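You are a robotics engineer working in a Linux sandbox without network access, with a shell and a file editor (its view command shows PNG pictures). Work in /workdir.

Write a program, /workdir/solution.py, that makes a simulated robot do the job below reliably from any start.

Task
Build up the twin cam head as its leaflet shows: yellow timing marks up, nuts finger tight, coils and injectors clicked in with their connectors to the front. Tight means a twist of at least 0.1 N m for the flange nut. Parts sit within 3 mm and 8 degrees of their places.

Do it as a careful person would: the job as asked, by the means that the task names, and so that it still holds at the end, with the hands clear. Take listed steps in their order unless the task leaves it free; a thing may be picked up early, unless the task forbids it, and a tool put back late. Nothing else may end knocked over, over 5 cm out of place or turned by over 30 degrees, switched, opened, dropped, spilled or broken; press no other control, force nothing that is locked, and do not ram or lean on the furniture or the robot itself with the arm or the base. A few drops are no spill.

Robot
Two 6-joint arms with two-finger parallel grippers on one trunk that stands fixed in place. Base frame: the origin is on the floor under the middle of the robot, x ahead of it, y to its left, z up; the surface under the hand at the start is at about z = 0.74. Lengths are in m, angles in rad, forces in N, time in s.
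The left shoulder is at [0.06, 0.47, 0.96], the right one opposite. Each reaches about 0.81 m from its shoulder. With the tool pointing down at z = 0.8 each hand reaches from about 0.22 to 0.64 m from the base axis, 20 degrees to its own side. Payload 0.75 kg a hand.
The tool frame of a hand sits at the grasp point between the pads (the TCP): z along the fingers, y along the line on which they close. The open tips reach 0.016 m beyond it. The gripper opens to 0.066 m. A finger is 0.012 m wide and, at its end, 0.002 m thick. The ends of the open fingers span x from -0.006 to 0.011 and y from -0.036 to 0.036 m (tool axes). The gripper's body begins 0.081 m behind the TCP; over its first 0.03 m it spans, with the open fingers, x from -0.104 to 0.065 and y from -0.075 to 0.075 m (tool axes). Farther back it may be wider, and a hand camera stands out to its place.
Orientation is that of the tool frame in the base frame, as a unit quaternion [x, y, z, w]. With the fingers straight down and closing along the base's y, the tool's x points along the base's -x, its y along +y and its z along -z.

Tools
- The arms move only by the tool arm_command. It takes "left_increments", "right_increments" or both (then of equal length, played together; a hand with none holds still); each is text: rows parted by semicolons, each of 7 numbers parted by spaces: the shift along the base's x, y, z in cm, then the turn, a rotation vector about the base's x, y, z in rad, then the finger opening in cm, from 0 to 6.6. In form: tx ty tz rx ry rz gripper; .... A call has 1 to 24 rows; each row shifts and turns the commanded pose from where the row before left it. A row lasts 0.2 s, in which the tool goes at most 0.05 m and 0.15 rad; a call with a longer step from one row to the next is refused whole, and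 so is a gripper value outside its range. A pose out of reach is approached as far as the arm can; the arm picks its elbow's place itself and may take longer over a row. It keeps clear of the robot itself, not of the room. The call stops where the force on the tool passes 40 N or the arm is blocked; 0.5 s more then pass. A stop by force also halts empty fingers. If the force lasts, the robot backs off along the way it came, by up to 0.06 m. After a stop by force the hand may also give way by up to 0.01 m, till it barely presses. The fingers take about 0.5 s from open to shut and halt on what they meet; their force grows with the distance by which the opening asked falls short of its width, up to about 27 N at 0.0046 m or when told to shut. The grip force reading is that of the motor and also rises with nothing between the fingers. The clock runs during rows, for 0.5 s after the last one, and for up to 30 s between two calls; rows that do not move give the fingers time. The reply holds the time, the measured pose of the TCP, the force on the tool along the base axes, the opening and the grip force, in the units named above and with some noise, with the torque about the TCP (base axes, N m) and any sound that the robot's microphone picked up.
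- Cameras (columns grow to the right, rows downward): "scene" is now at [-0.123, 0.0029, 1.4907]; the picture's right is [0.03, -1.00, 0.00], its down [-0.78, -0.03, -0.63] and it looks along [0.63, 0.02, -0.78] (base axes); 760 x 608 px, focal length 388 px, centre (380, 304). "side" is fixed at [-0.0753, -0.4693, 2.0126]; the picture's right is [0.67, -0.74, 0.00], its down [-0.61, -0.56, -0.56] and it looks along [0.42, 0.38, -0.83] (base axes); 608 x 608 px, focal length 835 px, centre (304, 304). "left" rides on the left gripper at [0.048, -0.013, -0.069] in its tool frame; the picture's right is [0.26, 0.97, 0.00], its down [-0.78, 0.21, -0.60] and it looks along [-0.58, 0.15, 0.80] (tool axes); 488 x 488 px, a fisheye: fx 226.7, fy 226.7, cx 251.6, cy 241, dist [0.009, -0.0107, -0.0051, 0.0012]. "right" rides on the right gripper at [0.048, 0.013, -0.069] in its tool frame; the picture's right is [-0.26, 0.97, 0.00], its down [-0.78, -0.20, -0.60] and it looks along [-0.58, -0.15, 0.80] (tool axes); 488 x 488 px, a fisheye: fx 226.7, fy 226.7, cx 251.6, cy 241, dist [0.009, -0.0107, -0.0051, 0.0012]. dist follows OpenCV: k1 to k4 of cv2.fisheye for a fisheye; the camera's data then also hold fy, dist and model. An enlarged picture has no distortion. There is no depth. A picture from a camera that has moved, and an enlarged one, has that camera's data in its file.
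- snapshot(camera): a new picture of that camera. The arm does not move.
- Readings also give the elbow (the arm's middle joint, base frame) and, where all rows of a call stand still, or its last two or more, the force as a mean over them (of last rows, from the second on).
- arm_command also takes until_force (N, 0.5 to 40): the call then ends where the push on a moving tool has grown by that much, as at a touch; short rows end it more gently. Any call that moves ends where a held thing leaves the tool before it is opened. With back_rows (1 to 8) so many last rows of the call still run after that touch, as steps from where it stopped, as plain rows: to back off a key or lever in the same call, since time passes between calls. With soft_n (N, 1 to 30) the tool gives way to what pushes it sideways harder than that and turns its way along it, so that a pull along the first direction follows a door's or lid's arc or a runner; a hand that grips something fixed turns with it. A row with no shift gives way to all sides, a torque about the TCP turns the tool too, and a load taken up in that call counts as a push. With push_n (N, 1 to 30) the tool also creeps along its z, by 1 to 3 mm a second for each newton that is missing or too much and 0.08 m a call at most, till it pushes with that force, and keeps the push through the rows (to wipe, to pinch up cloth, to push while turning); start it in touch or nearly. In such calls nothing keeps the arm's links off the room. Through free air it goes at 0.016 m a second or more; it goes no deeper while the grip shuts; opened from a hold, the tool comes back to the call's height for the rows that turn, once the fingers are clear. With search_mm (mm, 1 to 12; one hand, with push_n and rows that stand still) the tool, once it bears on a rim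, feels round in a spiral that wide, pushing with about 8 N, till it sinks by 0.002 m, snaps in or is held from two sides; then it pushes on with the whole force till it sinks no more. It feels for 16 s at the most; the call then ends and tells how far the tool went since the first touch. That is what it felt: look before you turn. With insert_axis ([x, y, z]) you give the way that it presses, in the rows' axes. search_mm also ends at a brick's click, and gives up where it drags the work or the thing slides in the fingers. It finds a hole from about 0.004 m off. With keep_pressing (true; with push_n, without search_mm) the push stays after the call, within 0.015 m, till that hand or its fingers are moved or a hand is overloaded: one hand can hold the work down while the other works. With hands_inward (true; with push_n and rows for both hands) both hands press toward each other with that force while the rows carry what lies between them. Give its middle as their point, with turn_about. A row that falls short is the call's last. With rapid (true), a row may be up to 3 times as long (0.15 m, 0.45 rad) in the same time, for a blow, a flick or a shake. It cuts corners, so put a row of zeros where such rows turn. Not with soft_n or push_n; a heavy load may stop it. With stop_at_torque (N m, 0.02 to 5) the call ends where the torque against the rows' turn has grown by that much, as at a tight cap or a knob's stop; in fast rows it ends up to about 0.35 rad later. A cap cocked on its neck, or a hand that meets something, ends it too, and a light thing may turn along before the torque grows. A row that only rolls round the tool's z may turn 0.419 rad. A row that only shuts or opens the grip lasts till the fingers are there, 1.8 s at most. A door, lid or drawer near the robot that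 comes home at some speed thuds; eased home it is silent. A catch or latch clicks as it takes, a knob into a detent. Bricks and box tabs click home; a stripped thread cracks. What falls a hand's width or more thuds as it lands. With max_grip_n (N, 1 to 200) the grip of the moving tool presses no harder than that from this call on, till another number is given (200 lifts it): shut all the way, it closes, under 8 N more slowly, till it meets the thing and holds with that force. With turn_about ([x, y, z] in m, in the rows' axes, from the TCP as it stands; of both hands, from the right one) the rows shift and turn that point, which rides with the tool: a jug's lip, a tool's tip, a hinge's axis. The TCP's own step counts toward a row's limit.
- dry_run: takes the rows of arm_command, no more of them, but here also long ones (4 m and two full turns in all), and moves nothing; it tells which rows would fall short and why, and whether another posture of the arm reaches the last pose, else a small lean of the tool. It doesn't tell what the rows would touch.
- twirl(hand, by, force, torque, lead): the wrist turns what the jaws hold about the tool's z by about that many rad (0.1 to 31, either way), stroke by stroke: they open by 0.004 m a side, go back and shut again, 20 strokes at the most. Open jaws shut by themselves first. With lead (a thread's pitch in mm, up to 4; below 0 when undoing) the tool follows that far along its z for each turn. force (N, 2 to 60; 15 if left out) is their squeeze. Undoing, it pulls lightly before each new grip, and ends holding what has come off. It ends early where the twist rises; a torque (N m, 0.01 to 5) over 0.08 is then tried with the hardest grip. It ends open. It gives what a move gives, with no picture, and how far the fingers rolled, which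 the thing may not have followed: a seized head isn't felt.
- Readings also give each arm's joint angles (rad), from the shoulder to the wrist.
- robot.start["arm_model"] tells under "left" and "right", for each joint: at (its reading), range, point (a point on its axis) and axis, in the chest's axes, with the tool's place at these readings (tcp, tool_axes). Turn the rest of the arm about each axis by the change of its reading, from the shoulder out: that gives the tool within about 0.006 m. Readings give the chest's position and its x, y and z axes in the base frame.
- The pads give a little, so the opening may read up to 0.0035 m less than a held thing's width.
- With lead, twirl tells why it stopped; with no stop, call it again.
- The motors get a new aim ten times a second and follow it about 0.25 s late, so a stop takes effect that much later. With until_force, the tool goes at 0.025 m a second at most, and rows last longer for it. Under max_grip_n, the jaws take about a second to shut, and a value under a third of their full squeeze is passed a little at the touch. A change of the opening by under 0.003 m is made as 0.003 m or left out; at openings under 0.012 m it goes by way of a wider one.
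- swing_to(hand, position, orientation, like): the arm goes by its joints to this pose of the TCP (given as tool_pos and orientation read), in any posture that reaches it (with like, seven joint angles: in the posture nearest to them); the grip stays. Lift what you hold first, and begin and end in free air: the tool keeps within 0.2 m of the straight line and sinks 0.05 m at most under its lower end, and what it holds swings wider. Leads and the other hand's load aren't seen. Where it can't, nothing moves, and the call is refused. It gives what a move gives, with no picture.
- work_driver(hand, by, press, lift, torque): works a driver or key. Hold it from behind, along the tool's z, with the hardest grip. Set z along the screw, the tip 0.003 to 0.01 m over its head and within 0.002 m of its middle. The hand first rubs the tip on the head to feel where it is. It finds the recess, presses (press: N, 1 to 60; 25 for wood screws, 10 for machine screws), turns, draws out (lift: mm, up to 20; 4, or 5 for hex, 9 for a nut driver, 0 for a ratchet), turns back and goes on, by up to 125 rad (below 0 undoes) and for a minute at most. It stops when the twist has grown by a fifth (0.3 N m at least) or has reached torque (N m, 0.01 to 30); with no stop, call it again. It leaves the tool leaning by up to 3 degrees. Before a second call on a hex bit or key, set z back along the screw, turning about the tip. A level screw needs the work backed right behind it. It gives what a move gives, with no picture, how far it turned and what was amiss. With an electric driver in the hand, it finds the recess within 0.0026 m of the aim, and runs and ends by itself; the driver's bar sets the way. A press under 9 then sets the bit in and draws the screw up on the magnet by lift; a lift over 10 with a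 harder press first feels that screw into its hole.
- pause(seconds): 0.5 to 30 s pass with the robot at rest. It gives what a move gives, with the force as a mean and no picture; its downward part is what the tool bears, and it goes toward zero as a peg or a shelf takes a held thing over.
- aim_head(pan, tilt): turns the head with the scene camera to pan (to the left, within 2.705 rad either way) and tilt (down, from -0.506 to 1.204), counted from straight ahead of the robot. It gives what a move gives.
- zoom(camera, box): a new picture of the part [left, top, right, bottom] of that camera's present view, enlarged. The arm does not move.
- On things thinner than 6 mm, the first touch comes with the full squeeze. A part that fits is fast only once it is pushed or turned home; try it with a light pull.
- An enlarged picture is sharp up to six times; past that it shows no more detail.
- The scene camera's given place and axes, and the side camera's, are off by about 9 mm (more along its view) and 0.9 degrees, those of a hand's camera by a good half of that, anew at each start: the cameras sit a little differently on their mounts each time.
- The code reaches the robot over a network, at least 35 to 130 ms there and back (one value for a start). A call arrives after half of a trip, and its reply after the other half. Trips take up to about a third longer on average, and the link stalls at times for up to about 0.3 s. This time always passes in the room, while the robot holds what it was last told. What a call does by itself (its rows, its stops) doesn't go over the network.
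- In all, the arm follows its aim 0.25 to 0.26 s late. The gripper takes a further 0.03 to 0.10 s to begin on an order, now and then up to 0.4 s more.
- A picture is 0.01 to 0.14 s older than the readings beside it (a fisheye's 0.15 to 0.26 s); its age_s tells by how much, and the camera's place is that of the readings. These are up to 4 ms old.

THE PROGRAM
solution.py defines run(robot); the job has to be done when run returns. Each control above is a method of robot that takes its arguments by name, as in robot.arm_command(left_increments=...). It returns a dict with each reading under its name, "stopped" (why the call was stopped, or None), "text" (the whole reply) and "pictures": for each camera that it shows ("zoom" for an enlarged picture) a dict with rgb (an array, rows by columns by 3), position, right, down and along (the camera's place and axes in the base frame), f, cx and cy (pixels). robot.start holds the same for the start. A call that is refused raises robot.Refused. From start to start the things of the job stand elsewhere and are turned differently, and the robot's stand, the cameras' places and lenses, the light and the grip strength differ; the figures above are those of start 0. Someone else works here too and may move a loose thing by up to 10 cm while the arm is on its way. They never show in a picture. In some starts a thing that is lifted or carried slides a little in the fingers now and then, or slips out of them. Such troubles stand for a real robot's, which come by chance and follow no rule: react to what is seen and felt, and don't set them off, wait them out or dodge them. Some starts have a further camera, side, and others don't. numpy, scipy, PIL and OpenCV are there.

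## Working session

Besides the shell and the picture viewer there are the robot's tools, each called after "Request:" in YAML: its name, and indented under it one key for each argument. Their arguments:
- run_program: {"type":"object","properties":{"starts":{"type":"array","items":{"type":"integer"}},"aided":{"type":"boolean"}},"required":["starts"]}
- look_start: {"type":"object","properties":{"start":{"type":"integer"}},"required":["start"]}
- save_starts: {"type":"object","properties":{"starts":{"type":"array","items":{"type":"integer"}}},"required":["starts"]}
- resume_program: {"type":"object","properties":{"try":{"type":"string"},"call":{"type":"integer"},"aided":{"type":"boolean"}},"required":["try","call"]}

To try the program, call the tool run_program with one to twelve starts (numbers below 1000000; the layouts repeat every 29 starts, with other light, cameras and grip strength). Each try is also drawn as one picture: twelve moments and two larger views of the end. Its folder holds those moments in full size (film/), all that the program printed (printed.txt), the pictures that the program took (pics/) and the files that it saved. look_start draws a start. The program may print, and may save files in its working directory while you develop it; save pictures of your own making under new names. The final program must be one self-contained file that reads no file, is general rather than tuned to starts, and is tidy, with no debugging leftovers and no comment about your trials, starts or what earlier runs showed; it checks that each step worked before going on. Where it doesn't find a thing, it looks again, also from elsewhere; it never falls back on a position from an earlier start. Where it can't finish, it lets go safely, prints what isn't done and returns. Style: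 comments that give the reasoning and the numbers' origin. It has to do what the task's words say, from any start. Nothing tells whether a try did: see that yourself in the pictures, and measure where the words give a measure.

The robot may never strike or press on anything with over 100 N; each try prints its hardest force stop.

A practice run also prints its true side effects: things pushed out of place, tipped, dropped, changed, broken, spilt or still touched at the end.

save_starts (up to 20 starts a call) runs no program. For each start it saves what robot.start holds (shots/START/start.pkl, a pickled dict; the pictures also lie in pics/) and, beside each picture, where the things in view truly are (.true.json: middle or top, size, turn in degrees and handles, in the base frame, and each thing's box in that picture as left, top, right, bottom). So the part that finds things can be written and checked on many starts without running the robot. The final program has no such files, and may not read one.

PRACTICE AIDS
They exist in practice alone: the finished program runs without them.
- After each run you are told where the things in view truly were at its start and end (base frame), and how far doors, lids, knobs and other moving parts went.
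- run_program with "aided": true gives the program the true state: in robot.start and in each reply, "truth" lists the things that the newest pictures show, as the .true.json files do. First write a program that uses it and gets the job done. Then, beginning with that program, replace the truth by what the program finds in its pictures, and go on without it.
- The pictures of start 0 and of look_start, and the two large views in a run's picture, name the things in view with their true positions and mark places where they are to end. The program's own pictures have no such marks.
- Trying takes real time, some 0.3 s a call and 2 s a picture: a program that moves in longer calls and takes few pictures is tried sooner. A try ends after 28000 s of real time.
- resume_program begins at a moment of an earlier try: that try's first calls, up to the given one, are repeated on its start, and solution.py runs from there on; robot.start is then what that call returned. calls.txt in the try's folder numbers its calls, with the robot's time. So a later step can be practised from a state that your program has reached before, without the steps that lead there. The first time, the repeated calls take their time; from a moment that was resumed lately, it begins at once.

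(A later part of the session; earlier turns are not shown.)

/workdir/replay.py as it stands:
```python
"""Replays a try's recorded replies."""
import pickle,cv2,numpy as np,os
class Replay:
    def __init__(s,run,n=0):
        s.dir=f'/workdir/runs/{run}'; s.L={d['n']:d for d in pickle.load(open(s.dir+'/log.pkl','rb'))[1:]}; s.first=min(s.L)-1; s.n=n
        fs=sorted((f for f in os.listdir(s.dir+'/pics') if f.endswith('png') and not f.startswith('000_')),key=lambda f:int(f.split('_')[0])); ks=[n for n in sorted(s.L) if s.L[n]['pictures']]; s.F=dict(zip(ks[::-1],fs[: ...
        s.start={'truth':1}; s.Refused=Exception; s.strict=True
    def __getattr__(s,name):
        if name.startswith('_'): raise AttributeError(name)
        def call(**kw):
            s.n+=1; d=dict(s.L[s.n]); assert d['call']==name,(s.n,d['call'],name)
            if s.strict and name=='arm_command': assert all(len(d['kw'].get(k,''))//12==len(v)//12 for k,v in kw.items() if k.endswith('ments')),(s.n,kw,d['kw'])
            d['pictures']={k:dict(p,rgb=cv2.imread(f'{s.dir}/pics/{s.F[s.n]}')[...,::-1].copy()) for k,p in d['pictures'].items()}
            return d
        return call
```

```bash
cd /workdir && sed -n 450,475p runs/065_start34/log.txt | cut -c1-200; echo ...; sed -n 525,548p runs/065_start34/log.txt | cut -c1-200; echo ...; sed -n 905,1000p runs/065_start34/log.txt | cut -c1-200
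```

```text
   [site617]   trials 0.17 0.65 0.14 0.12 0.10 0.13 0.35 0.15
  [v070]   site [417.04 353.7  754.  ] 74 -> 0.81 [396.4  341.55 763.3 ] lean 65
  FOUND camshaft 0.81 True [396.4  341.55 763.3 ] z [-0.91 -0.    0.42] ('v071', array([397., 342., 763.]), [(array([404., 345., 761.]), 66, -91.0), (array([550., 130., 850.]), 0, -90.0)])
 grasp camshaft left merit -1.21 tool [ 0.64  0.   -0.77] [ 4.5   2.   -5.36]
 grasp camshaft right merit -1.34 tool [ 0.59  0.   -0.81] [ 4.11  2.   -5.66]
 righting camshaft left 4 60 42 merit 0.81 tool [ 0.09  0.07 -0.99] closing [-1.    0.03 -0.09] at [-6.06  2.   -3.5 ] lean 65
   guess 0 0.73
  [v072]  look camshaft marks None part 0.72 0.72 [ 0.3  -0.25 -0.44  0.04 -1.11 -0.16] hand [0. 0. 0. 0. 0. 0.]
  at [ 1.37  0.04  0.48 -0.01 -0.01 -0.08]
  grip 20.7 [ 1.07  0.49  0.19  0.1   0.04 -0.17] 24.9
  lifted [ 1.41 -0.08 26.13  0.15  0.22 -0.43] [ -0.2  -0.3 -12.6] t 1153.2 call 633
 put down camshaft 10 [391.25 338.35 760.18] lean 11 tool [-0.77  0.05 -0.64]
   guess 0 0.73
  [v073]  look camshaft marks None part 0.73 0.73 [-0.08 -0.02 -0.07 -0.01  1.19  0.23] hand [0. 0. 0. 0. 0. 0.]
   lower [-0.2   0.79  4.61 -0.03 -0.72 -0.06] -8.2
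   lower [-0.84  1.    1.31  0.1  -0.53 -0.04] -2.5
   lower [-0.51  1.19 -0.16  0.07 -0.53 -0.19] 0.7
   lower [-0.43  1.2  -0.25  0.06 -0.54 -0.18] 3.4
   seam [829.9 258.4] [ 69.9 258.4] 880.2 880.2 [760 608]
   changed camshaft [389.57 341.2  767.42] 0.67
== checkpoint case648 call 648
   [site655]   trials 0.77 0.14 0.14 0.82 0.19 0.15 0.14 0.18
  [v074]   site [402.55 355.08 754.  ] 73 -> 0.82 [390.71 341.49 767.46] lean 8
  FOUND camshaft 0.82 True [390.71 341.49 767.46] z [-0.12 -0.07  0.99] ('v075', array([391., 342., 767.]), [(array([393., 345., 761.]), 8, -90.0), (array([550., 130., 850.]), 0, -90.0)])
 grasp camshaft left merit 0.20 tool [ 0.47  0.   -0.88] [ 3.29  2.   -6.18]
 grasp camshaft right merit -1.03 tool [ 0.72  0.   -0.69] [ 5.04  2.   -4.86]
...
   guess 0 0.80
  [v084]  look bridge marks None part 0.85 0.85 [ 0.3  -0.21 -0.18  0.65 -0.6  -0.03] hand [0. 0. 0. 0. 0. 0.]
   lower [ 0.03 -1.21  4.63  0.59 -0.33  0.01] -2.0
   lower [ 0.13 -1.8   1.26  0.83 -0.46 -0.02] -2.9
   lower [ 0.05 -1.28  0.35  1.07 -0.62  0.06] 3.2
   lower [ 0.33 -0.99  0.37  1.11 -0.64  0.05] 4.7
   seam [829.9 258.4] [ 69.9 258.4] 880.2 880.2 [760 608]
   changed bridge [340.33  -0.99 749.  ] 0.90
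  [v085]  spot bridge 0.82 [ 0.15  0.38 -0.02 -0.04 -0.01 -0.03]
   changed nut [ 405.3  -129.33  746.5 ] 0.27
 grasp bridge left merit 0.59 tool [ 0.72  0.   -0.69] [-7.22  0.   10.88]
 grasp bridge left merit 0.95 tool [ 0.17  0.   -0.98] [1.58 0.   8.28]
   guess 0 0.60
   guess 1 0.85
  [v086]  look bridge marks 0.66 part 0.83 0.83 [ 7.27  2.85  7.14  0.19  1.1  -0.65] hand [ 0.07  0.29 -1.77  0.05 -0.47 -0.1 ]
 grasp bridge left merit 0.61 tool [ 0.72  0.   -0.69] [-17.22   0.    10.88]
 grasp bridge left merit 0.95 tool [ 0.17  0.   -0.98] [1.58 0.   8.28]
   guess 0 0.88
  [v087]  look bridge marks 0.7 part 0.88 0.88 [-4.8   0.43  0.55  0.13 -0.11  0.04] hand [ 0.94 -0.29 -0.26 -0.04 -0.   -0.03]
  at [-0.59  0.88 -4.04  0.59  0.07 -0.25]
TROUBLE the fingers do not get to the bridge ('v088', array([348.,   1., 757.]), [(array([344.,  -1., 749.]), 0, 61.0), (array([ 516., -110.,  749.]), 0, -16.0)])
===== fit_bridge [  0. -95. 110.] attempt 1 t 1364.1 call 756
   seam [829.9 258.4] [ 69.9 258.4] 880.2 880.2 [760 608]
   changed bridge [344.41   0.92 756.76] 0.79
...
   seam [829.9 258.4] [ 69.9 258.4] 880.2 880.2 [760 608]
  [v145]  spot nut 0.63 [-0.6   0.1  -0.01  0.   -0.01 -6.92]
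 strokes (np.float64(0.9424999999999999), 40) 105.0
 grasp nut left merit inf tool [ 0.64  0.   -0.77] [4.49 0.   7.07]
 grasp nut left merit -1.01 tool [ 0.64  0.   -0.77] [4.49 0.   7.07]
 grasp nut right merit 0.95 tool [ 0.  0. -1.] [0.  0.  5.5]
   guess 0 0.81
  [v146]  look nut marks None part 0.82 0.80 [ 0.25  0.44  0.1   0.05  0.04 -4.41] hand [0. 0. 0. 0. 0. 0.]
  at [-0.81 -0.3  -0.69 -0.05  1.02  0.08]
  grip 12.2 [-0.05  0.21 -0.58 -0.    0.79  0.16] 25.0
  lifted [ 0.56  0.42 24.65  0.09  0.62  0.11] [-0.4 -0.1 -4. ] t 2355.3 call 1301
 put down nut 0 [340.    0.  739.8] lean 0 tool [ 0.01 -0.   -1.  ]
   guess 0 0.76
  [v147]  look nut marks None part 0.76 0.75 [ 0.3  -0.08  0.96  0.    0.19  0.1 ] hand [0. 0. 0. 0. 0. 0.]
   lower [-1.14 -1.56  4.05 -0.64  0.31  0.35] 2.2
   lower [ 0.21  0.93  2.63 -0.94  0.51  0.37] 1.4
   lower [ 1.4   2.53  1.36 -0.56  0.28  0.35] 4.8
   lower [ 1.39  2.61  1.37 -0.55  0.27  0.36] 3.9
   seam [829.9 258.4] [ 69.9 258.4] 880.2 880.2 [760 608]
   changed nut [341.39   2.61 746.3 ] 0.80
  [v148]  spot nut 0.75 [ 1.7   0.89  0.01 -0.    0.    0.01]
 grasp nut left merit 0.60 tool [ 0.64  0.   -0.77] [4.49 0.   7.07]
 grasp nut left merit 0.60 tool [ 0.64  0.   -0.77] [4.49 0.   7.07]
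   guess 0 0.11
   guess 1 0.46
  [v149]  look nut marks 0.66 part 0.44 0.47 [11.86  4.09  1.05  0.26 -0.22  1.87] hand [ 0.01  0.15 -0.19  0.   -0.04 -0.04]
 grasp nut left merit 0.74 tool [ 0.64  0.   -0.77] [4.49 0.   7.07]
 grasp nut left merit 0.74 tool [ 0.64  0.   -0.77] [4.49 0.   7.07]
   guess 0 0.36
   guess 1 0.38
  [v150]  look nut marks 0.72 part 0.46 0.48 [-0.71  1.1   0.2  -0.01 -0.05 -2.79] hand [ 0.29  0.02 -0.9   0.09 -0.21 -0.03]
  at [ 0.3  -0.86  3.3   0.12  0.21  0.55]
  grip 11.9 [-0.64 -2.55  3.25 -0.05  0.01  0.36] 25.2
  lifted [-0.66 -2.57 26.36  0.01  0.16  0.57] [ 2.9 -5.3 -5.2] t 2407.7 call 1336
   guess 0 0.25
   guess 1 0.40
  [v151]  look nut marks 0.68 part 0.43 0.44 [-1.56  0.39  2.88 -1.31 -1.23  4.09] hand [-0.08  0.12  0.17 -0.05 -0.17 -0.05]
  go miss [-0.2   0.35 -0.71 -0.08 -0.05 -0.13]
   poised [0.02 0.79 3.07]
   down [ 1.25  0.7  -1.13] 1.7
  ENTER True [ 1.02  0.79 -1.13  0.   -0.35 -0.05] call 1351
   guess 0 0.48
   guess 1 0.46
  [v152]  look nut marks 0.63 part 0.48 0.50 [-0.29  0.05  0.11 -0.05 -0.12  0.07] hand [ 0.06  0.08 -0.05 -0.05  0.07 -0.01]
  ON? [ 1.56  0.54 -1.11 -0.03 -0.24 -0.04]
TROUBLE the nut is not on its stud ('v153', array([667., 222., 895.]), [(array([661., 224., 898.]), 2, 64.0), (array([665.,  30., 875.]), 0, 110.0)])
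===== fit_nut [ 70.  95. 135.] attempt 1 t 2434.2 call 1357
 strokes (np.float64(0.9424999999999999), 40) 105.0
 grasp nut left merit inf tool [ 0.64  0.   -0.77] [4.49 0.   7.07]
   guess 0 0.49
   guess 1 0.49
  [v154]  look nut marks 0.7 part 0.50 0.50 [-0.2  -0.05  0.13 -0.19 -0.08  0.42] hand [ 0.07  0.15  0.07 -0.06 -0.02 -0.02]
  go miss [ 0.46 -0.8   0.53  0.06 -0.06 -0.13]
   poised [0.41 0.02 1.81]
   down [ 1.18  0.1  -2.2 ] 3.7
  ENTER True [ 0.95  0.19 -2.2   0.29 -0.19 -0.12] call 1365
   guess 0 0.52
   guess 1 0.42
  [v155]  look nut marks 0.63 part 0.49 0.52 [-0.29  0.02  0.08 -0.01 -0.04  0.29] hand [ 0.    0.09 -0.05 -0.07  0.01 -0.02]
  ON? [ 1.31 -0.61 -0.93  0.48  0.29  0.07]
TROUBLE the nut is not on its stud ('v156', array([666., 219., 893.]), [(array([661., 222., 896.]), 2, 63.0), (array([665.,  30., 875.]), 0, 110.0)])
===== fit_nut [ 70.  95. 135.] attempt 2 t 2449.2 call 1371
 put down nut 2 [390.  340.  739.8] lean 0 tool [-0.03 -0.62 -0.78]
   guess 0 0.52
   guess 1 0.62
  [v157]  look nut marks None part 0.65 0.65 [-1.97  0.3   1.36  1.35 -2.18 -5.06] hand [0. 0. 0. 0. 0. 0.]
   lower [ 1.49  1.34  3.46  0.06 -0.99  0.15] 2.4
   lower [ 1.04  1.64 -0.24  0.1  -0.8   0.46] 3.3
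   lower [ 1.81  0.44 -1.28 -0.24 -0.56  0.44] 11.7
   lower [ 2.57 -0.13 -1.45 -0.49 -1.03  0.14] 13.1
   seam [829.9 258.4] [ 69.9 258.4] 880.2 880.2 [760 608]
   changed nut [392.57 339.87 746.3 ] 0.70
  [v158]  spot nut 0.68 [-1.07  3.46  0.01 -0.   -0.01 -1.98]
 strokes (np.float64(0.9424999999999999), 40) 105.0
 grasp nut left merit inf tool [ 0.64  0.   -0.77] [4.49 0.   7.07]
 grasp nut left merit 0.64 tool [ 0.64  0.   -0.77] [4.49 0.   7.07]
 grasp nut left merit 0.64 tool [ 0.64  0.   -0.77] [4.49 0.   7.07]
   guess 0 0.82
  [v159]  look nut marks 0.87 part 0.82 0.77 [ 0.49  0.29  0.02  0.01 -0.    2.25] hand [ 0.13  0.06 -0.04 -0.03  0.02 -0.05]
  at [-0.8   0.15  1.    0.01  0.62  0.07]
  grip 12.2 [-0.36  0.23  1.12  0.03  0.61  0.12] 24.5
  lifted [ 0.29  0.15 26.21 -0.04  0.49  0.19] [ 5.5  0.7 -5.7] t 2488.2 call 1396
   guess 0 0.73
  [v160]  look nut marks 0.68 part 0.72 0.72 [-0.38  0.07  0.15 -0.14 -0.29 -0.22] hand [-0.07  0.09  0.15 -0.05 -0.14 -0.04]
  go miss [ 0.49  0.02 -0.94 -0.08  0.12  0.26]
   poised [-0.45  0.03  2.57]
   down [ 0.09 -0.24 -1.61] 0.5
  ENTER True [-0.14 -0.14 -1.61 -0.1   0.21  0.31] call 1404
   guess 0 0.80
  [v161]  look nut marks 0.62 part 0.79 0.76 [ 0.04 -0.   -0.04  0.05 -0.2   0.09] hand [ 0.03  0.04  0.03 -0.06 -0.06 -0.04]
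  ON? [ 0.28 -0.24  0.27 -0.12  0.18  0.41]
  stroke 53 w 12.2 h 7.3 t 2506.8 back [-0.32 -0.55 -1.02]
  stroke 105 w 12.2 h 6.8 t 2516.0 back [-0.21 -0.33 -0.63]
  stroke 105 w 12.2 h 6.4 t 2525.3 back [ 0.43 -0.31 -0.81]
  stroke 105 w 12.2 h 6.0 t 2534.5 back [ 1.05 -0.99  0.19]
   guess 0 0.74
```

```bash
cd /workdir && cat mos.py; ls runs/065_start34 | grep -E "v0(34|38|86)|v149"; python3 mos.py 2 500 065_start34/v034 065_start34/v149
```

```text
"""mos.py COLS H file... -> tmp/a.jpg ; file may end in :r (right square only) """
import sys,cv2,numpy as np,glob
cols,H=int(sys.argv[1]),int(sys.argv[2]); ims=[]
for f in sys.argv[3:]:
    f,_,o=f.partition(':'); run,_,v=f.partition('/'); p=glob.glob(f'/workdir/runs/{run}/{v}*')[0] if not f.startswith('/') else f; im=cv2.imread(p)
    if o=='r': im=im[:,-732:]
    if o=='c': h,w=im.shape[:2]; im=im[h//4:3*h//4,w//2-h//4:w//2+h//4]
    ims.append(cv2.resize(im,(int(im.shape[1]*H/im.shape[0]),H),interpolation=cv2.INTER_AREA))
rows=[np.hstack(ims[i:i+cols]) for i in range(0,len(ims),cols)]; W=max(r.shape[1] for r in rows)
cv2.imwrite('/workdir/tmp/a.jpg',np.vstack([np.pad(r,((0,0),(0,W-r.shape[1]),(0,0))) for r in rows]))
v034_camshaft.jpg
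v038_camshaft.jpg
v086_bridge.jpg
v149_nut.jpg
```

View /workdir/tmp/a.jpg

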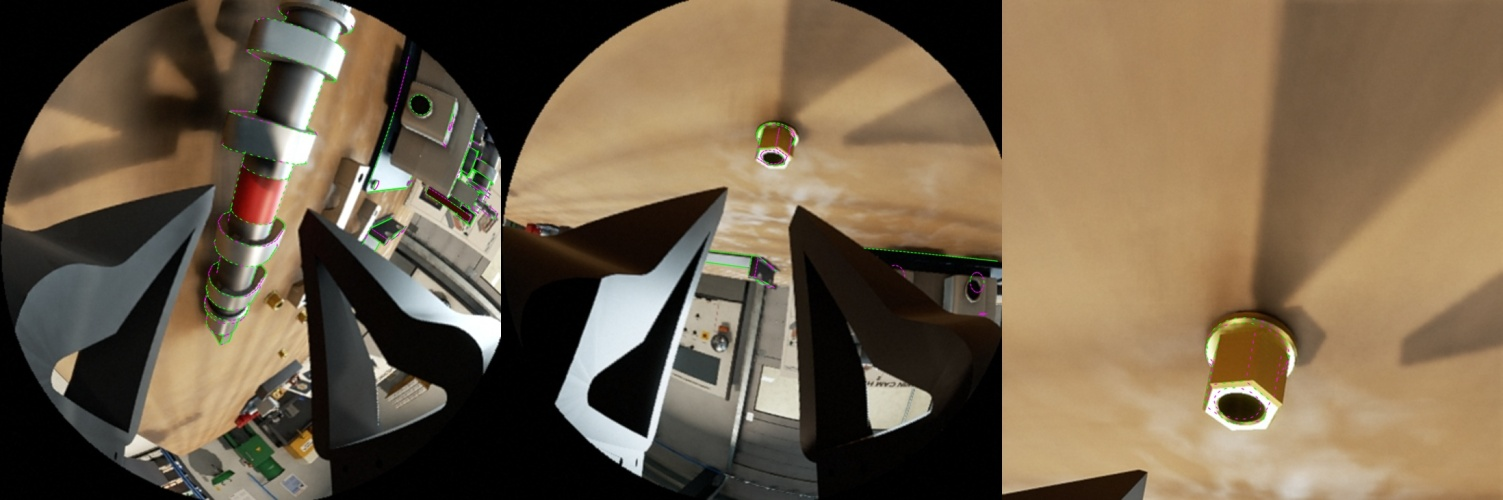

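```bash
cd /workdir && cat exp/base.py exp/full.py logwrap.py rp.py | head -230; ls runs/065_start34/*.pkl
```

```text
def draw(view,fit,scale=1.5):
    im=cv2.resize(view.rgb,None,fx=scale,fy=scale,interpolation=cv2.INTER_CUBIC)
    for e in fit.edges:
        if e.view is not view: continue
        for p,a,o,s in zip(e.pixels,e.along,e.offset,e.strength):
            c=(0,255,0) if abs(o)<1 and s>0.15 else (255,0,255)
            p1=((p+0.5-a*1.2)*scale-0.5)*16; p2=((p+0.5+a*1.2)*scale-0.5)*16
            cv2.line(im,tuple(np.round(p1).astype(int)),tuple(np.round(p2).astype(int)),c,1,cv2.LINE_AA,4)
    return im
NSHOW=[0]; MAXBAD=[1]; DUMP=(); CELL=[None]
def show(fit,tag):
    vs=list(dict.fromkeys(e.view for e in fit.edges)); NSHOW[0]+=1; log('  [v%03d]'%NSHOW[0],end='')
    if vs and DUMP and tag in DUMP:
        v=vs[-1]; b=[e.body for e in fit.edges if e.body.name==tag and e.body in fit.free]
        if b: pickle.dump(dict(pic=dict(rgb=v.rgb,f=v.f,cx=v.centre[0],cy=v.centre[1],dist=v.dist,model='fisheye' if v.dist is not None else ''),cam=v.camera.world,part=b[0].world,
            fingers=[f.world for a in (CELL[0].left,CELL[0].right) for f in a.fingers]),open('d%03d_%s.pkl'%(NSHOW[0],tag),'wb'))
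    if vs: cv2.imwrite('v%03d_%s.jpg'%(NSHOW[0],tag),np.hstack([draw(v,fit,732/v.rgb.shape[0])[:730] for v in vs])[...,::-1])
def six(d): return np.r_[d[:3],d[3:]/DEG].round(2)
def nut_truth(c,arm,at):
    if 'truth' not in c.robot.start: return ''
    at=apply(shift(595,125,740)@inv(c.head.T),at)
    tr=[t for t in c.robot.snapshot(camera=arm.side).get('truth',[]) if 'flange nut' in t['name']]
    if not tr: return None
    t=min(tr,key=lambda t:np.linalg.norm(np.array(t['centre'])*1000-at)); return np.array(t['centre'])*1000-at,t['tilt'],t['yaw']
def film(c,tag,at,reach=120):
    v=c.scene.view(at,reach); NSHOW[0]+=1; cv2.imwrite('v%03d_%s.jpg'%(NSHOW[0],tag),v.rgb[...,::-1])
def whole(c,first=0,last=99,skip=()):
    CELL[0]=c; bad=[]
    for k,s in enumerate(c.steps()):
        if first<=k<=last and k not in skip:
            try: c.do(*s)
            except Trouble as t:
                print('FAILED',k,t); log('FAILED',k,t); bad.append(k)
                if len(bad)>MAXBAD[0] or 8<=k<=11: break
                s[1].placed=True
            checkpoint(c,'s%02d'%k)
    c.leave(); film(c,'end',c.head.T[:3,3]+100*Z,170); print('ALL DONE' if not bad else 'NOT DONE',bad)
def truth_of(c,part):
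    if 'truth' not in c.robot.start: return ''
    at=apply(shift(595,125,740)@inv(c.head.T),part.centre); key={'camshaft':'camshaft','tappet':'tappet','bridge':'bridge','nut':'flange nut'}.get(part.name,part.name)
    r=c.robot.snapshot(camera='scene'); NSHOW[0]+=1; cv2.imwrite('v%03d_trouble.jpg'%NSHOW[0],np.asarray(r['pictures']['scene']['rgb'])[...,::-1])
    tr=sorted([t for t in r.get('truth',[]) if key in t['name']],key=lambda t:np.linalg.norm(np.array(t['centre'])*1000-at))[:2]
    return 'v%03d'%NSHOW[0],at.round(),[(np.array(t['centre'])*1000,t['tilt'],t['yaw']) for t in tr]
def report(t): pass
def dump_case(c,wanted,overview):
    if any(p.fallen for p in c.parts()):
        c.case=dict(wanted=wanted,overview=overview); checkpoint(c,'case%d'%c.robot.n); del c.case
def _gs(s): return {k:v for k,v in s.__dict__.items() if k not in('smooth','fields')}
def dump_site(c,part,views,middle,loose):
    n=c.robot.n; others=c.others(*[b for b in c.parts() if b.fallen]); truth=c.robot.snapshot(camera='scene').get('truth')
    pickle.dump(dict(part=part.name,T=part.T,middle=middle,loose=loose,head=c.head.T,truth=truth,others=[(b.name,b.T) for b in others],views=[(v.rgb,v.f,v.centre,v.camera.T,v.dist) for v in views]),open('site%d.pkl'%n,'wb')); log('   [site%d]'%n,end='')
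def experiment(robot):
    c=Job(robot); c.survey(); c.calibrate(); checkpoint(c,'cal'); whole(c)


# ---- development only
import pickle, time, traceback
np.set_printoptions(precision=2, suppress=True, linewidth=200)
LOG=[]
class Logged:
    def __init__(s,robot): s._r=robot; s.start=robot.start; s.Refused=robot.Refused; s.n=0; s.add('start',{},robot.start)
    def add(s,name,kw,r):
        d={k:v for k,v in r.items() if k not in('pictures',)}; d['call']=name; d['kw']=kw; d['n']=s.n
        d['pictures']={k:{a:b for a,b in p.items() if a!='rgb'} for k,p in r.get('pictures',{}).items()}
        LOG.append(d)
    def __getattr__(s,name):
        f=getattr(s._r,name)
        def call(**kw):
            r=f(**kw); s.n+=1; s.add(name,kw,r); return r
        return call
def log(*a,**k):
    with open('log.txt','a') as f: print(*a,file=f,**k)
def note(**kw): LOG[-1].setdefault('notes',{}).update(kw)
def run(robot):
    try: experiment(Logged(robot))
    except Exception: print(traceback.format_exc())
    finally: pickle.dump(LOG,open('log.pkl','wb')); import resource; u=resource.getrusage(0); log('PEAK MB',u.ru_maxrss//1024,'cpu',u.ru_utime)
class _P(pickle.Pickler):
    def persistent_id(s,o):
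        if isinstance(o,Logged): return 'robot'
        if isinstance(o,type) and globals().get(o.__name__) is o and o.__module__==__name__: return 'class '+o.__name__
    def reducer_override(s,o):
        if type(o).__module__==__name__ and not isinstance(o,(type,Logged)) and hasattr(o,'__dict__') and not callable(o): return (object.__new__,(type(o),),_gs(o) if isinstance(o,View) else o.__dict__)
        return NotImplemented
def checkpoint(cell,name):
    with open('ck_%s.pkl'%name,'wb') as f: _P(f).dump((cell,cell.robot.n))
    log('== checkpoint',name,'call',cell.robot.n)

def _ss(s,d): s.__dict__.update(d); s.fields={}
View.__setstate__=_ss
def restore(robot,path):
    class U(pickle.Unpickler):
        def persistent_load(s,p): return robot if p=='robot' else globals()[p[6:]]
    cell,robot.n=U(open(path,'rb')).load(); return cell
"""load(sol) -> namespace ; at(ns,run,ck) -> cell on a Replay"""
import sys,os,types,pickle,numpy as np
sys.path.insert(0,'/workdir')
from replay import Replay
def load(path,quiet=True):
    m=types.ModuleType('solution'); sys.modules['solution']=m
    exec(compile(open(path).read(),path,'exec'),m.__dict__)
    os.makedirs('/workdir/tmp/w',exist_ok=True); os.chdir('/workdir/tmp/w')
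    m.log=(lambda *a,**k:None) if quiet else print
    m.show=lambda *a:None; m.show_change=lambda *a:None; m.note=lambda **k:None
    return m
def at(m,run,ck):
    r=Replay(run); r.strict=False
    return m.restore(r,f'/workdir/runs/{run}/ck_{ck}.pkl')
runs/065_start34/ck_cal.pkl
runs/065_start34/ck_case407.pkl
runs/065_start34/ck_case429.pkl
runs/065_start34/ck_case454.pkl
runs/065_start34/ck_case479.pkl
runs/065_start34/ck_case501.pkl
runs/065_start34/ck_case536.pkl
runs/065_start34/ck_case549.pkl
runs/065_start34/ck_case562.pkl
runs/065_start34/ck_case575.pkl
runs/065_start34/ck_case610.pkl
runs/065_start34/ck_case648.pkl
runs/065_start34/ck_case760.pkl
runs/065_start34/ck_case826.pkl
runs/065_start34/ck_s00.pkl
runs/065_start34/ck_s01.pkl
runs/065_start34/ck_s02.pkl
runs/065_start34/ck_s03.pkl
runs/065_start34/ck_s04.pkl
runs/065_start34/ck_s05.pkl
runs/065_start34/ck_s06.pkl
runs/065_start34/ck_s07.pkl
runs/065_start34/ck_s08.pkl
runs/065_start34/ck_s09.pkl
runs/065_start34/ck_s10.pkl
runs/065_start34/ck_s11.pkl
runs/065_start34/ck_s12.pkl
runs/065_start34/ck_s13.pkl
runs/065_start34/ck_s14.pkl
runs/065_start34/ck_s15.pkl
runs/065_start34/ck_s16.pkl
runs/065_start34/ck_s17.pkl
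runs/065_start34/ck_s18.pkl
runs/065_start34/ck_s19.pkl
runs/065_start34/log.pkl
runs/065_start34/site415.pkl
runs/065_start34/site437.pkl
runs/065_start34/site462.pkl
runs/065_start34/site487.pkl
runs/065_start34/site509.pkl
runs/065_start34/site543.pkl
runs/065_start34/site556.pkl
runs/065_start34/site569.pkl
runs/065_start34/site582.pkl
runs/065_start34/site617.pkl
runs/065_start34/site655.pkl
runs/065_start34/site770.pkl
runs/065_start34/site836.pkl
runs/065_start34/site848.pkl
runs/065_start34/site860.pkl
```

```bash
cd /workdir && cat src/b_vision.py
```

```text
# ---------------------------------------------------------------- shapes and their fit to pictures

class Shape:
    """What a camera sees of a rigid thing: points on its sharp edges, points on the axes of
    its round faces (whose outline depends on the view) and convex solids that hide edges."""

    def __init__(self, spacing=3.0):
        self.spacing = spacing
        self.rows = []      # point, direction, length that it stands for, radius of a round face
        self.solids = []    # per solid: outward normals and offsets, middle, radius
        self.corners = []   # of all the solids

    def line(self, a, b, radius=0.0):
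        a, b = np.array(a, float), np.array(b, float)
        length = np.linalg.norm(b - a)
        n = max(2, int(round(length / self.spacing)))
        for s in (np.arange(n) + 0.5) / n:
            for r in ((radius, -radius) if radius else (0.0,)):
                self.rows.append(np.r_[a + s * (b - a), unit(b - a), length / n, r])

    def outline(self, corners, closed=True):
        corners = list(corners)
        for a, b in zip(corners, corners[1:] + corners[:closed]):
            self.line(a, b)

    def circle(self, middle, radius, axis=Z, arc=(0, 2 * np.pi)):
        u, v = plane_axes(axis)
        span = arc[1] - arc[0]
        n = max(int(span * 2.5), int(round(span * radius / self.spacing)), 2)
        for a in arc[0] + span * (np.arange(n) + 0.5) / n:
            self.rows.append(np.r_[middle + radius * (np.cos(a) * u + np.sin(a) * v),
                                   np.cos(a) * v - np.sin(a) * u, span * radius / n, 0])

    def solid(self, ring_a, ring_b):
        """The convex body between two rings of corners, a little shrunk so that it doesn't
        hide its own visible edges."""
        a, b = np.array(ring_a, float), np.array(ring_b, float)
        corners = np.vstack([a, b])
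        middle = corners.mean(0)
        self.corners.extend(corners)
        normals = unit(np.vstack([np.cross(np.roll(a, -1, 0) - a, b - a),
                                  np.cross(a[1] - a[0], a[2] - a[0]), np.cross(b[1] - b[0], b[2] - b[0])]))
        normals *= np.sign(np.sum(normals * (np.vstack([a, a[0], b[0]]) - middle), 1))[:, None]
        self.solids.append((normals, (corners @ normals.T).max(0) - 0.3, middle,
                            np.linalg.norm(corners - middle, axis=1).max()))

    def prism(self, ring, along, edges=True):
        ring = np.array(ring, float)
        self.solid(ring, ring + along)
        if edges:
            self.outline(ring)
            self.outline(ring + along)
            for p in ring:
                self.line(p, p + along)

    def box(self, xs, ys, zs, edges=True):
        self.prism(rectangle(xs, ys, zs[0]), Z * (zs[1] - zs[0]), edges)

    def slab(self, xs, ys, zs, corner):
        """A box whose upright edges are rounded: only the rim of its top is sharp."""
        for side in (0, 1):
            self.line((xs[side], ys[0] + corner, zs[1]), (xs[side], ys[1] - corner, zs[1]))
            self.line((xs[0] + corner, ys[side], zs[1]), (xs[1] - corner, ys[side], zs[1]))
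        self.box(xs, ys, zs, edges=False)

    def rod(self, a, b, radius, rims=(True, True), sides=True):
        a, b = np.array(a, float), np.array(b, float)
        axis = unit(b - a)
        self.prism(polygon(a, radius, 10, axis), b - a, edges=False)
        if sides:
            self.line(a, b, radius)
        for end, wanted in zip((a, b), rims):
            if wanted:
                self.circle(end, radius, axis)

    def done(self):
        self.rows = np.array(self.rows).reshape(-1, 8)
        return self


def plane_axes(axis):
    u = unit(np.cross(Y if abs(axis[1]) < 0.9 else Z, axis))
    return u, np.cross(axis, u)


def polygon(middle, radius, sides, axis=Z, start=0.0):
    u, v = plane_axes(axis)
    angles = start + 2 * np.pi * np.arange(sides)[:, None] / sides
    return middle + radius * (np.cos(angles) * u + np.sin(angles) * v)


def rectangle(xs, ys, z):
    return np.array([(xs[0], ys[0], z), (xs[1], ys[0], z), (xs[1], ys[1], z), (xs[0], ys[1], z)], float)


class Body:
    """A rigid thing, a hand or a camera, placed in its parent (or in the room)."""

    def __init__(self, name, T, shape=None, parent=None):
        self.name, self.T, self.shape, self.parent = name, T, shape, parent

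    @property
    def world(self):
        return self.T if self.parent is None else self.parent.world @ self.T

    def rides_on(self, other):
        return self is other or (self.parent is not None and self.parent.rides_on(other))

    def attach(self, parent):
        world = self.world
        self.parent, self.T = parent, world if parent is None else inv(parent.world) @ world


class View:
    """One picture, with the body of the camera that took it (x right, y down, z ahead)."""

    def __init__(self, picture, camera):
        self.camera = camera
        self.rgb = np.asarray(picture["rgb"])
        self.f, self.centre = picture["f"], np.array([picture["cx"], picture["cy"]], float)
        self.dist = np.array(picture["dist"]) if picture.get("model") == "fisheye" else None
        self.size = np.array(self.rgb.shape[1::-1])
        self.fields = {}

    @cached_property
    def smooth(self):
        return cv2.GaussianBlur(self.rgb.astype(np.float32), (0, 0), 0.7)

    def field(self, blur):
        if blur not in self.fields:
            self.fields[blur] = edge_field(self.smooth, blur)
        return self.fields[blur]

    def bent(self, angle):
        return angle * (1 + sum(k * angle ** (2 * i + 2) for i, k in enumerate(self.dist)))

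    def project(self, points):
        p = apply(inv(self.camera.world), points)
        if self.dist is None:
            flat = p[..., :2] / np.maximum(p[..., 2:], 1e-3)
        else:
            off = np.maximum(np.linalg.norm(p[..., :2], axis=-1, keepdims=True), 1e-9)
            flat = p[..., :2] / off * self.bent(np.minimum(np.arctan2(off, p[..., 2:]), 1.5))
        return self.centre + self.f * flat - 0.5    # the given centre counts from the picture's corner

    def rays(self, pixels):
        flat = (np.asarray(pixels, float) + 0.5 - self.centre) / self.f
        ahead = np.ones(flat.shape[:-1] + (1,))
        if self.dist is not None:
            angle = seen = np.linalg.norm(flat, axis=-1, keepdims=True)
            for _ in range(6):
                angle = angle + seen - self.bent(angle)
            flat, ahead = unit(flat) * np.sin(angle), np.cos(angle)
        return unit(np.concatenate([flat, ahead], -1)) @ self.camera.world[:3, :3].T

    def on_level(self, pixels, z):
        """Where these pixels' rays meet the level plane at that height."""
        eye, rays = self.camera.world[:3, 3], self.rays(pixels)
        return eye + rays * (z - eye[2]) / np.minimum(rays[..., 2:], -1e-3)

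    def contains(self, pixels, margin=3):
        inside = np.all((pixels > margin) & (pixels < self.size - 1 - margin), -1)
        if self.dist is not None:       # the fisheye's picture is round
            inside &= np.linalg.norm(pixels - self.centre, axis=-1) < 0.49 * self.size[0] - margin
        return inside

    def colours(self, pixels):
        return sample(self.smooth, pixels)


def edge_field(image, blur):
    """Each pixel's edge direction as (cos, sin) of twice its angle, so that clutter sums to zero."""
    gx, gy = (cv2.Sobel(image, cv2.CV_32F, *order) / 8 for order in ((1, 0), (0, 1)))
    field = np.dstack([np.mean(gx * gx - gy * gy, 2), np.mean(2 * gx * gy, 2)])
    return cv2.GaussianBlur(field / (np.mean(gx * gx + gy * gy, 2, keepdims=True) + 30), (0, 0), blur)


def sample(image, pixels):
    flat = np.asarray(pixels, np.float32).reshape(-1, 2)
    padded = np.resize(flat, (len(flat) // 512 + 1, 512, 2))      # remap wants short sides
    found = cv2.remap(image, padded, None, cv2.INTER_LINEAR, borderMode=cv2.BORDER_REPLICATE)
    return found.reshape(padded.shape[0] * 512, -1)[:len(flat)].reshape(np.shape(pixels)[:-1] + (-1,))


def hidden(points, eye, bodies):
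    """Which of these points some solid hides from the eye."""
    result = np.zeros(len(points), bool)
    for body in bodies:
        back = inv(body.world)
        start, local = apply(back, eye), apply(back, points)
        way = local - start
        towards = unit(way)
        for normals, offsets, middle, radius in body.shape.solids:
            miss = np.sum((middle - start) ** 2) - (towards @ (middle - start)) ** 2
            near = np.flatnonzero((miss < radius ** 2) & ~result)
            if len(near):
                rate = way[near] @ normals.T
                cross = (offsets - normals @ start) / np.where(np.abs(rate) < 1e-9, 1e-9, rate)
                enter = np.maximum(np.where(rate < 0, cross, 0).max(1), 0)
                leave = np.minimum(np.where(rate < 0, 1, cross).min(1), 1)
                result[near] = enter < leave
    return result


def edge_points(body, view, rows):
    """The edge points of these rows of a shape, and their directions, in the room."""
    T = body.world
    points, directions = apply(T, rows[:, :3]), rows[:, 3:6] @ T[:3, :3].T
    if rows[:, 7].any():        # a round face's outline lies where the line of sight grazes it
        to_eye = view.camera.world[:3, 3] - points
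        to_eye -= directions * np.sum(to_eye * directions, 1, keepdims=True)
        radius = rows[:, 7:8]
        sine = np.clip(radius / np.maximum(np.linalg.norm(to_eye, axis=1, keepdims=True), 1e-6), -1, 1)
        points = points + radius * (sine * unit(to_eye) + np.sqrt(1 - sine ** 2) * np.cross(directions, unit(to_eye)))
    return points, directions


class Edges:
    """The edges of one body that one view should show, and where the picture has them."""

    def __init__(self, view, body, obstacles):
        self.view, self.body = view, body
        points, _ = edge_points(body, view, body.shape.rows)
        self.index = np.flatnonzero(view.contains(view.project(points)))
        self.index = self.index[~hidden(points[self.index], view.camera.world[:3, 3], obstacles)]
        self.rows = body.shape.rows[self.index]

    def place(self):
        self.points, directions = edge_points(self.body, self.view, self.rows)
        self.pixels = self.view.project(self.points)
        step = (self.view.project(self.points + 0.1 * directions) - self.pixels) / 0.1
        self.along = unit(step)
        self.across = self.along[:, ::-1] * (1, -1)
        # Points less than 5 px apart tell the same, so they share one vote.
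        self.share = np.minimum(np.linalg.norm(step, axis=1) * self.rows[:, 6] / 5, 1)

    def contrast(self, reach):
        """The change of colour across each edge, at whole pixels out to the reach."""
        steps = np.arange(-reach - 1, reach + 2)[None, :, None, None]
        sides = np.array([-1.5, 0, 1.5])[None, None, :, None]
        spots = self.pixels[:, None, None] + steps * self.across[:, None, None] + sides * self.along[:, None, None]
        profile = self.view.colours(spots).mean(2)
        return np.linalg.norm(profile[:, 2:] - profile[:, :-2], axis=2) / np.sqrt(3)

    def match(self, doubt):
        """Pair each point with the picture's clearest edge within about `doubt` pixels."""
        self.place()
        reach = int(2 * doubt) + 2
        c = self.contrast(reach)
        left, mid, right = c[:, :-2], c[:, 1:-1], c[:, 2:]
        offsets = np.arange(1 - reach, reach) + 0.5 * (left - right) / np.minimum(left - 2 * mid + right, -1e-6)
        strength = np.where((mid >= left) & (mid > right), np.clip((mid - 4) / 20, 0, 1), 0)   # grain reaches 4
        merit = strength * np.exp(-0.5 * np.minimum((offsets / doubt) ** 2, 50))
        best = (np.arange(len(c)), merit.argmax(1))
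        self.offset = np.where(strength[best] > 0, offsets[best], 0)
        self.strength = strength[best]
        self.target = self.pixels + self.offset[:, None] * self.across

    def votes(self, within=1.0):
        """How much of the expected edge length was found in place, and how much was expected."""
        return np.sum(self.share * (self.strength > 0.15) * (np.abs(self.offset) < within)), np.sum(self.share)


def as_covariance(doubts):
    doubts = np.array(doubts, float)
    return doubts if doubts.ndim == 2 else np.diag(np.maximum(doubts, 1e-5) ** 2)


class Fit:
    """Moves the free bodies till the edges of the seen bodies lie on those in the pictures.

    `free` maps a body to its six doubts (shifts along and turns about its own axes) or to their
    covariance, which also tie it to where it was believed to be.  `doubts` is the narrowing
    search in pixels.  With `seen` None, `views` maps each view to the bodies that it shows."""

    def __init__(self, views, seen, free, obstacles=(), doubts=(6, 4, 2.5, 1.5, 1, 1), ties=None):
        self.free = {body: np.linalg.inv(as_covariance(d)) for body, d in free.items()}
        self.ties = {body: body.T.copy() for body in free} | (ties or {})
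        shown = views if seen is None else dict.fromkeys(views, seen)
        for i, doubt in enumerate(doubts):
            if i in (0, len(doubts) // 2):
                self.edges = [Edges(view, body, dict.fromkeys([*bodies, *obstacles]))
                              for view, bodies in shown.items() for body in bodies]
                self.edges = [e for e in self.edges if len(e.rows)]
            for e in self.edges:
                e.match(doubt)
            for _ in range(2 if free else 0):
                self.step(doubt)
        for e in self.edges:
            e.match(1.0)

    def step(self, doubt):
        bodies = list(self.free)
        normal = block_diag(*self.free.values())
        pull = normal @ np.concatenate([to_six(inv(b.T) @ self.ties[b]) for b in bodies])
        for e in self.edges:
            points, _ = edge_points(e.body, e.view, e.rows)
            pixels = e.view.project(points)
            slope = np.stack([np.sum((e.view.project(points + 0.05 * axis) - pixels) * e.across, 1) / 0.05
                              for axis in np.eye(3)], 1)
            miss = np.sum((e.target - pixels) * e.across, 1)
            # An edge's points err together, hence a whole pixel of noise for each.
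            weight = e.share * e.strength / (1 + (miss / (0.6 * doubt)) ** 2) / max(1.0, 0.5 * doubt) ** 2
            J = np.zeros((len(points), 6 * len(bodies)))
            for k, b in enumerate(bodies):
                sign = int(e.body.rides_on(b)) - int(e.view.camera.rides_on(b))
                if sign:
                    T = b.world
                    J[:, 6 * k:6 * k + 3] = sign * slope @ T[:3, :3]
                    J[:, 6 * k + 3:6 * k + 6] = sign * np.cross(points - T[:3, 3], slope) @ T[:3, :3]
            normal += J.T @ (J * weight[:, None])
            pull += J.T @ (weight * miss)
        covariance = np.linalg.inv(normal)
        change = covariance @ pull
        self.covariance = {b: covariance[6 * k:6 * k + 6, 6 * k:6 * k + 6] for k, b in enumerate(bodies)}
        for k, b in enumerate(bodies):
            b.T = b.T @ from_six(change[6 * k:6 * k + 6])

    def votes(self, bodies=None, view=None):
        chosen = [e.votes() for e in self.edges
                  if (bodies is None or e.body in bodies) and view in (None, e.view)]
        return np.sum(chosen, 0) if chosen else np.zeros(2)

    def quality(self, bodies=None, view=None):
        """The share of the expected edges that the pictures show in place."""
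        found, expected = self.votes(bodies, view)
        return found / (expected + 3)


def sweep(view, bodies, motions, blur, obstacles=()):
    """How well the picture shows the bodies after each of these small motions in the room."""
    edges = [e for e in (Edges(view, b, list(dict.fromkeys([*bodies, *obstacles]))) for b in bodies) if len(e.rows)]
    if not edges:
        return np.zeros(len(motions))
    for e in edges:
        e.place()
    points, across, share = (np.concatenate([getattr(e, name) for e in edges]) for name in ("points", "across", "share"))
    # 300 points spread evenly along the edges are plenty for a coarse score.
    chosen = np.searchsorted(np.cumsum(share), (np.arange(300) + 0.5) / 300 * share.sum())
    points, (nx, ny) = points[chosen], across[chosen].T
    wanted = np.stack([nx * nx - ny * ny, 2 * nx * ny], 1)
    field, scores = view.field(blur), []
    for part in np.array_split(np.array(motions), len(motions) // 500 + 1):
        moved = points @ part[:, :3, :3].transpose(0, 2, 1) + part[:, None, :3, 3]
        scores.append(np.sum(sample(field, view.project(moved)) * wanted, 2).mean(1))
    return np.concatenate(scores)


def cast_about(views, bodies, mover, doubts, obstacles=(), blurs=(5, 3, 2), tries=2000):
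    """Put a body or a camera's carrier in the best of many poses within its doubts.  Each round
    searches more narrowly round the winner of the last."""
    root = np.linalg.cholesky(as_covariance(doubts))
    random = np.random.default_rng(tries)
    for k, blur in enumerate(blurs):
        steps = random.normal(size=(tries >> k, 6)) @ root.T * 0.4 ** k
        steps[0] = 0
        changes = np.tile(np.eye(4), (len(steps), 1, 1))
        changes[:, :3, :3], changes[:, :3, 3] = rot(steps[:, 3:]), steps[:, :3]
        motions = mover.world @ changes @ inv(mover.world)
        if views[0].camera.rides_on(mover):
            motions = np.linalg.inv(motions)
        mover.T = mover.T @ changes[np.argmax(sum(sweep(view, bodies, motions, blur, obstacles) for view in views))]
```

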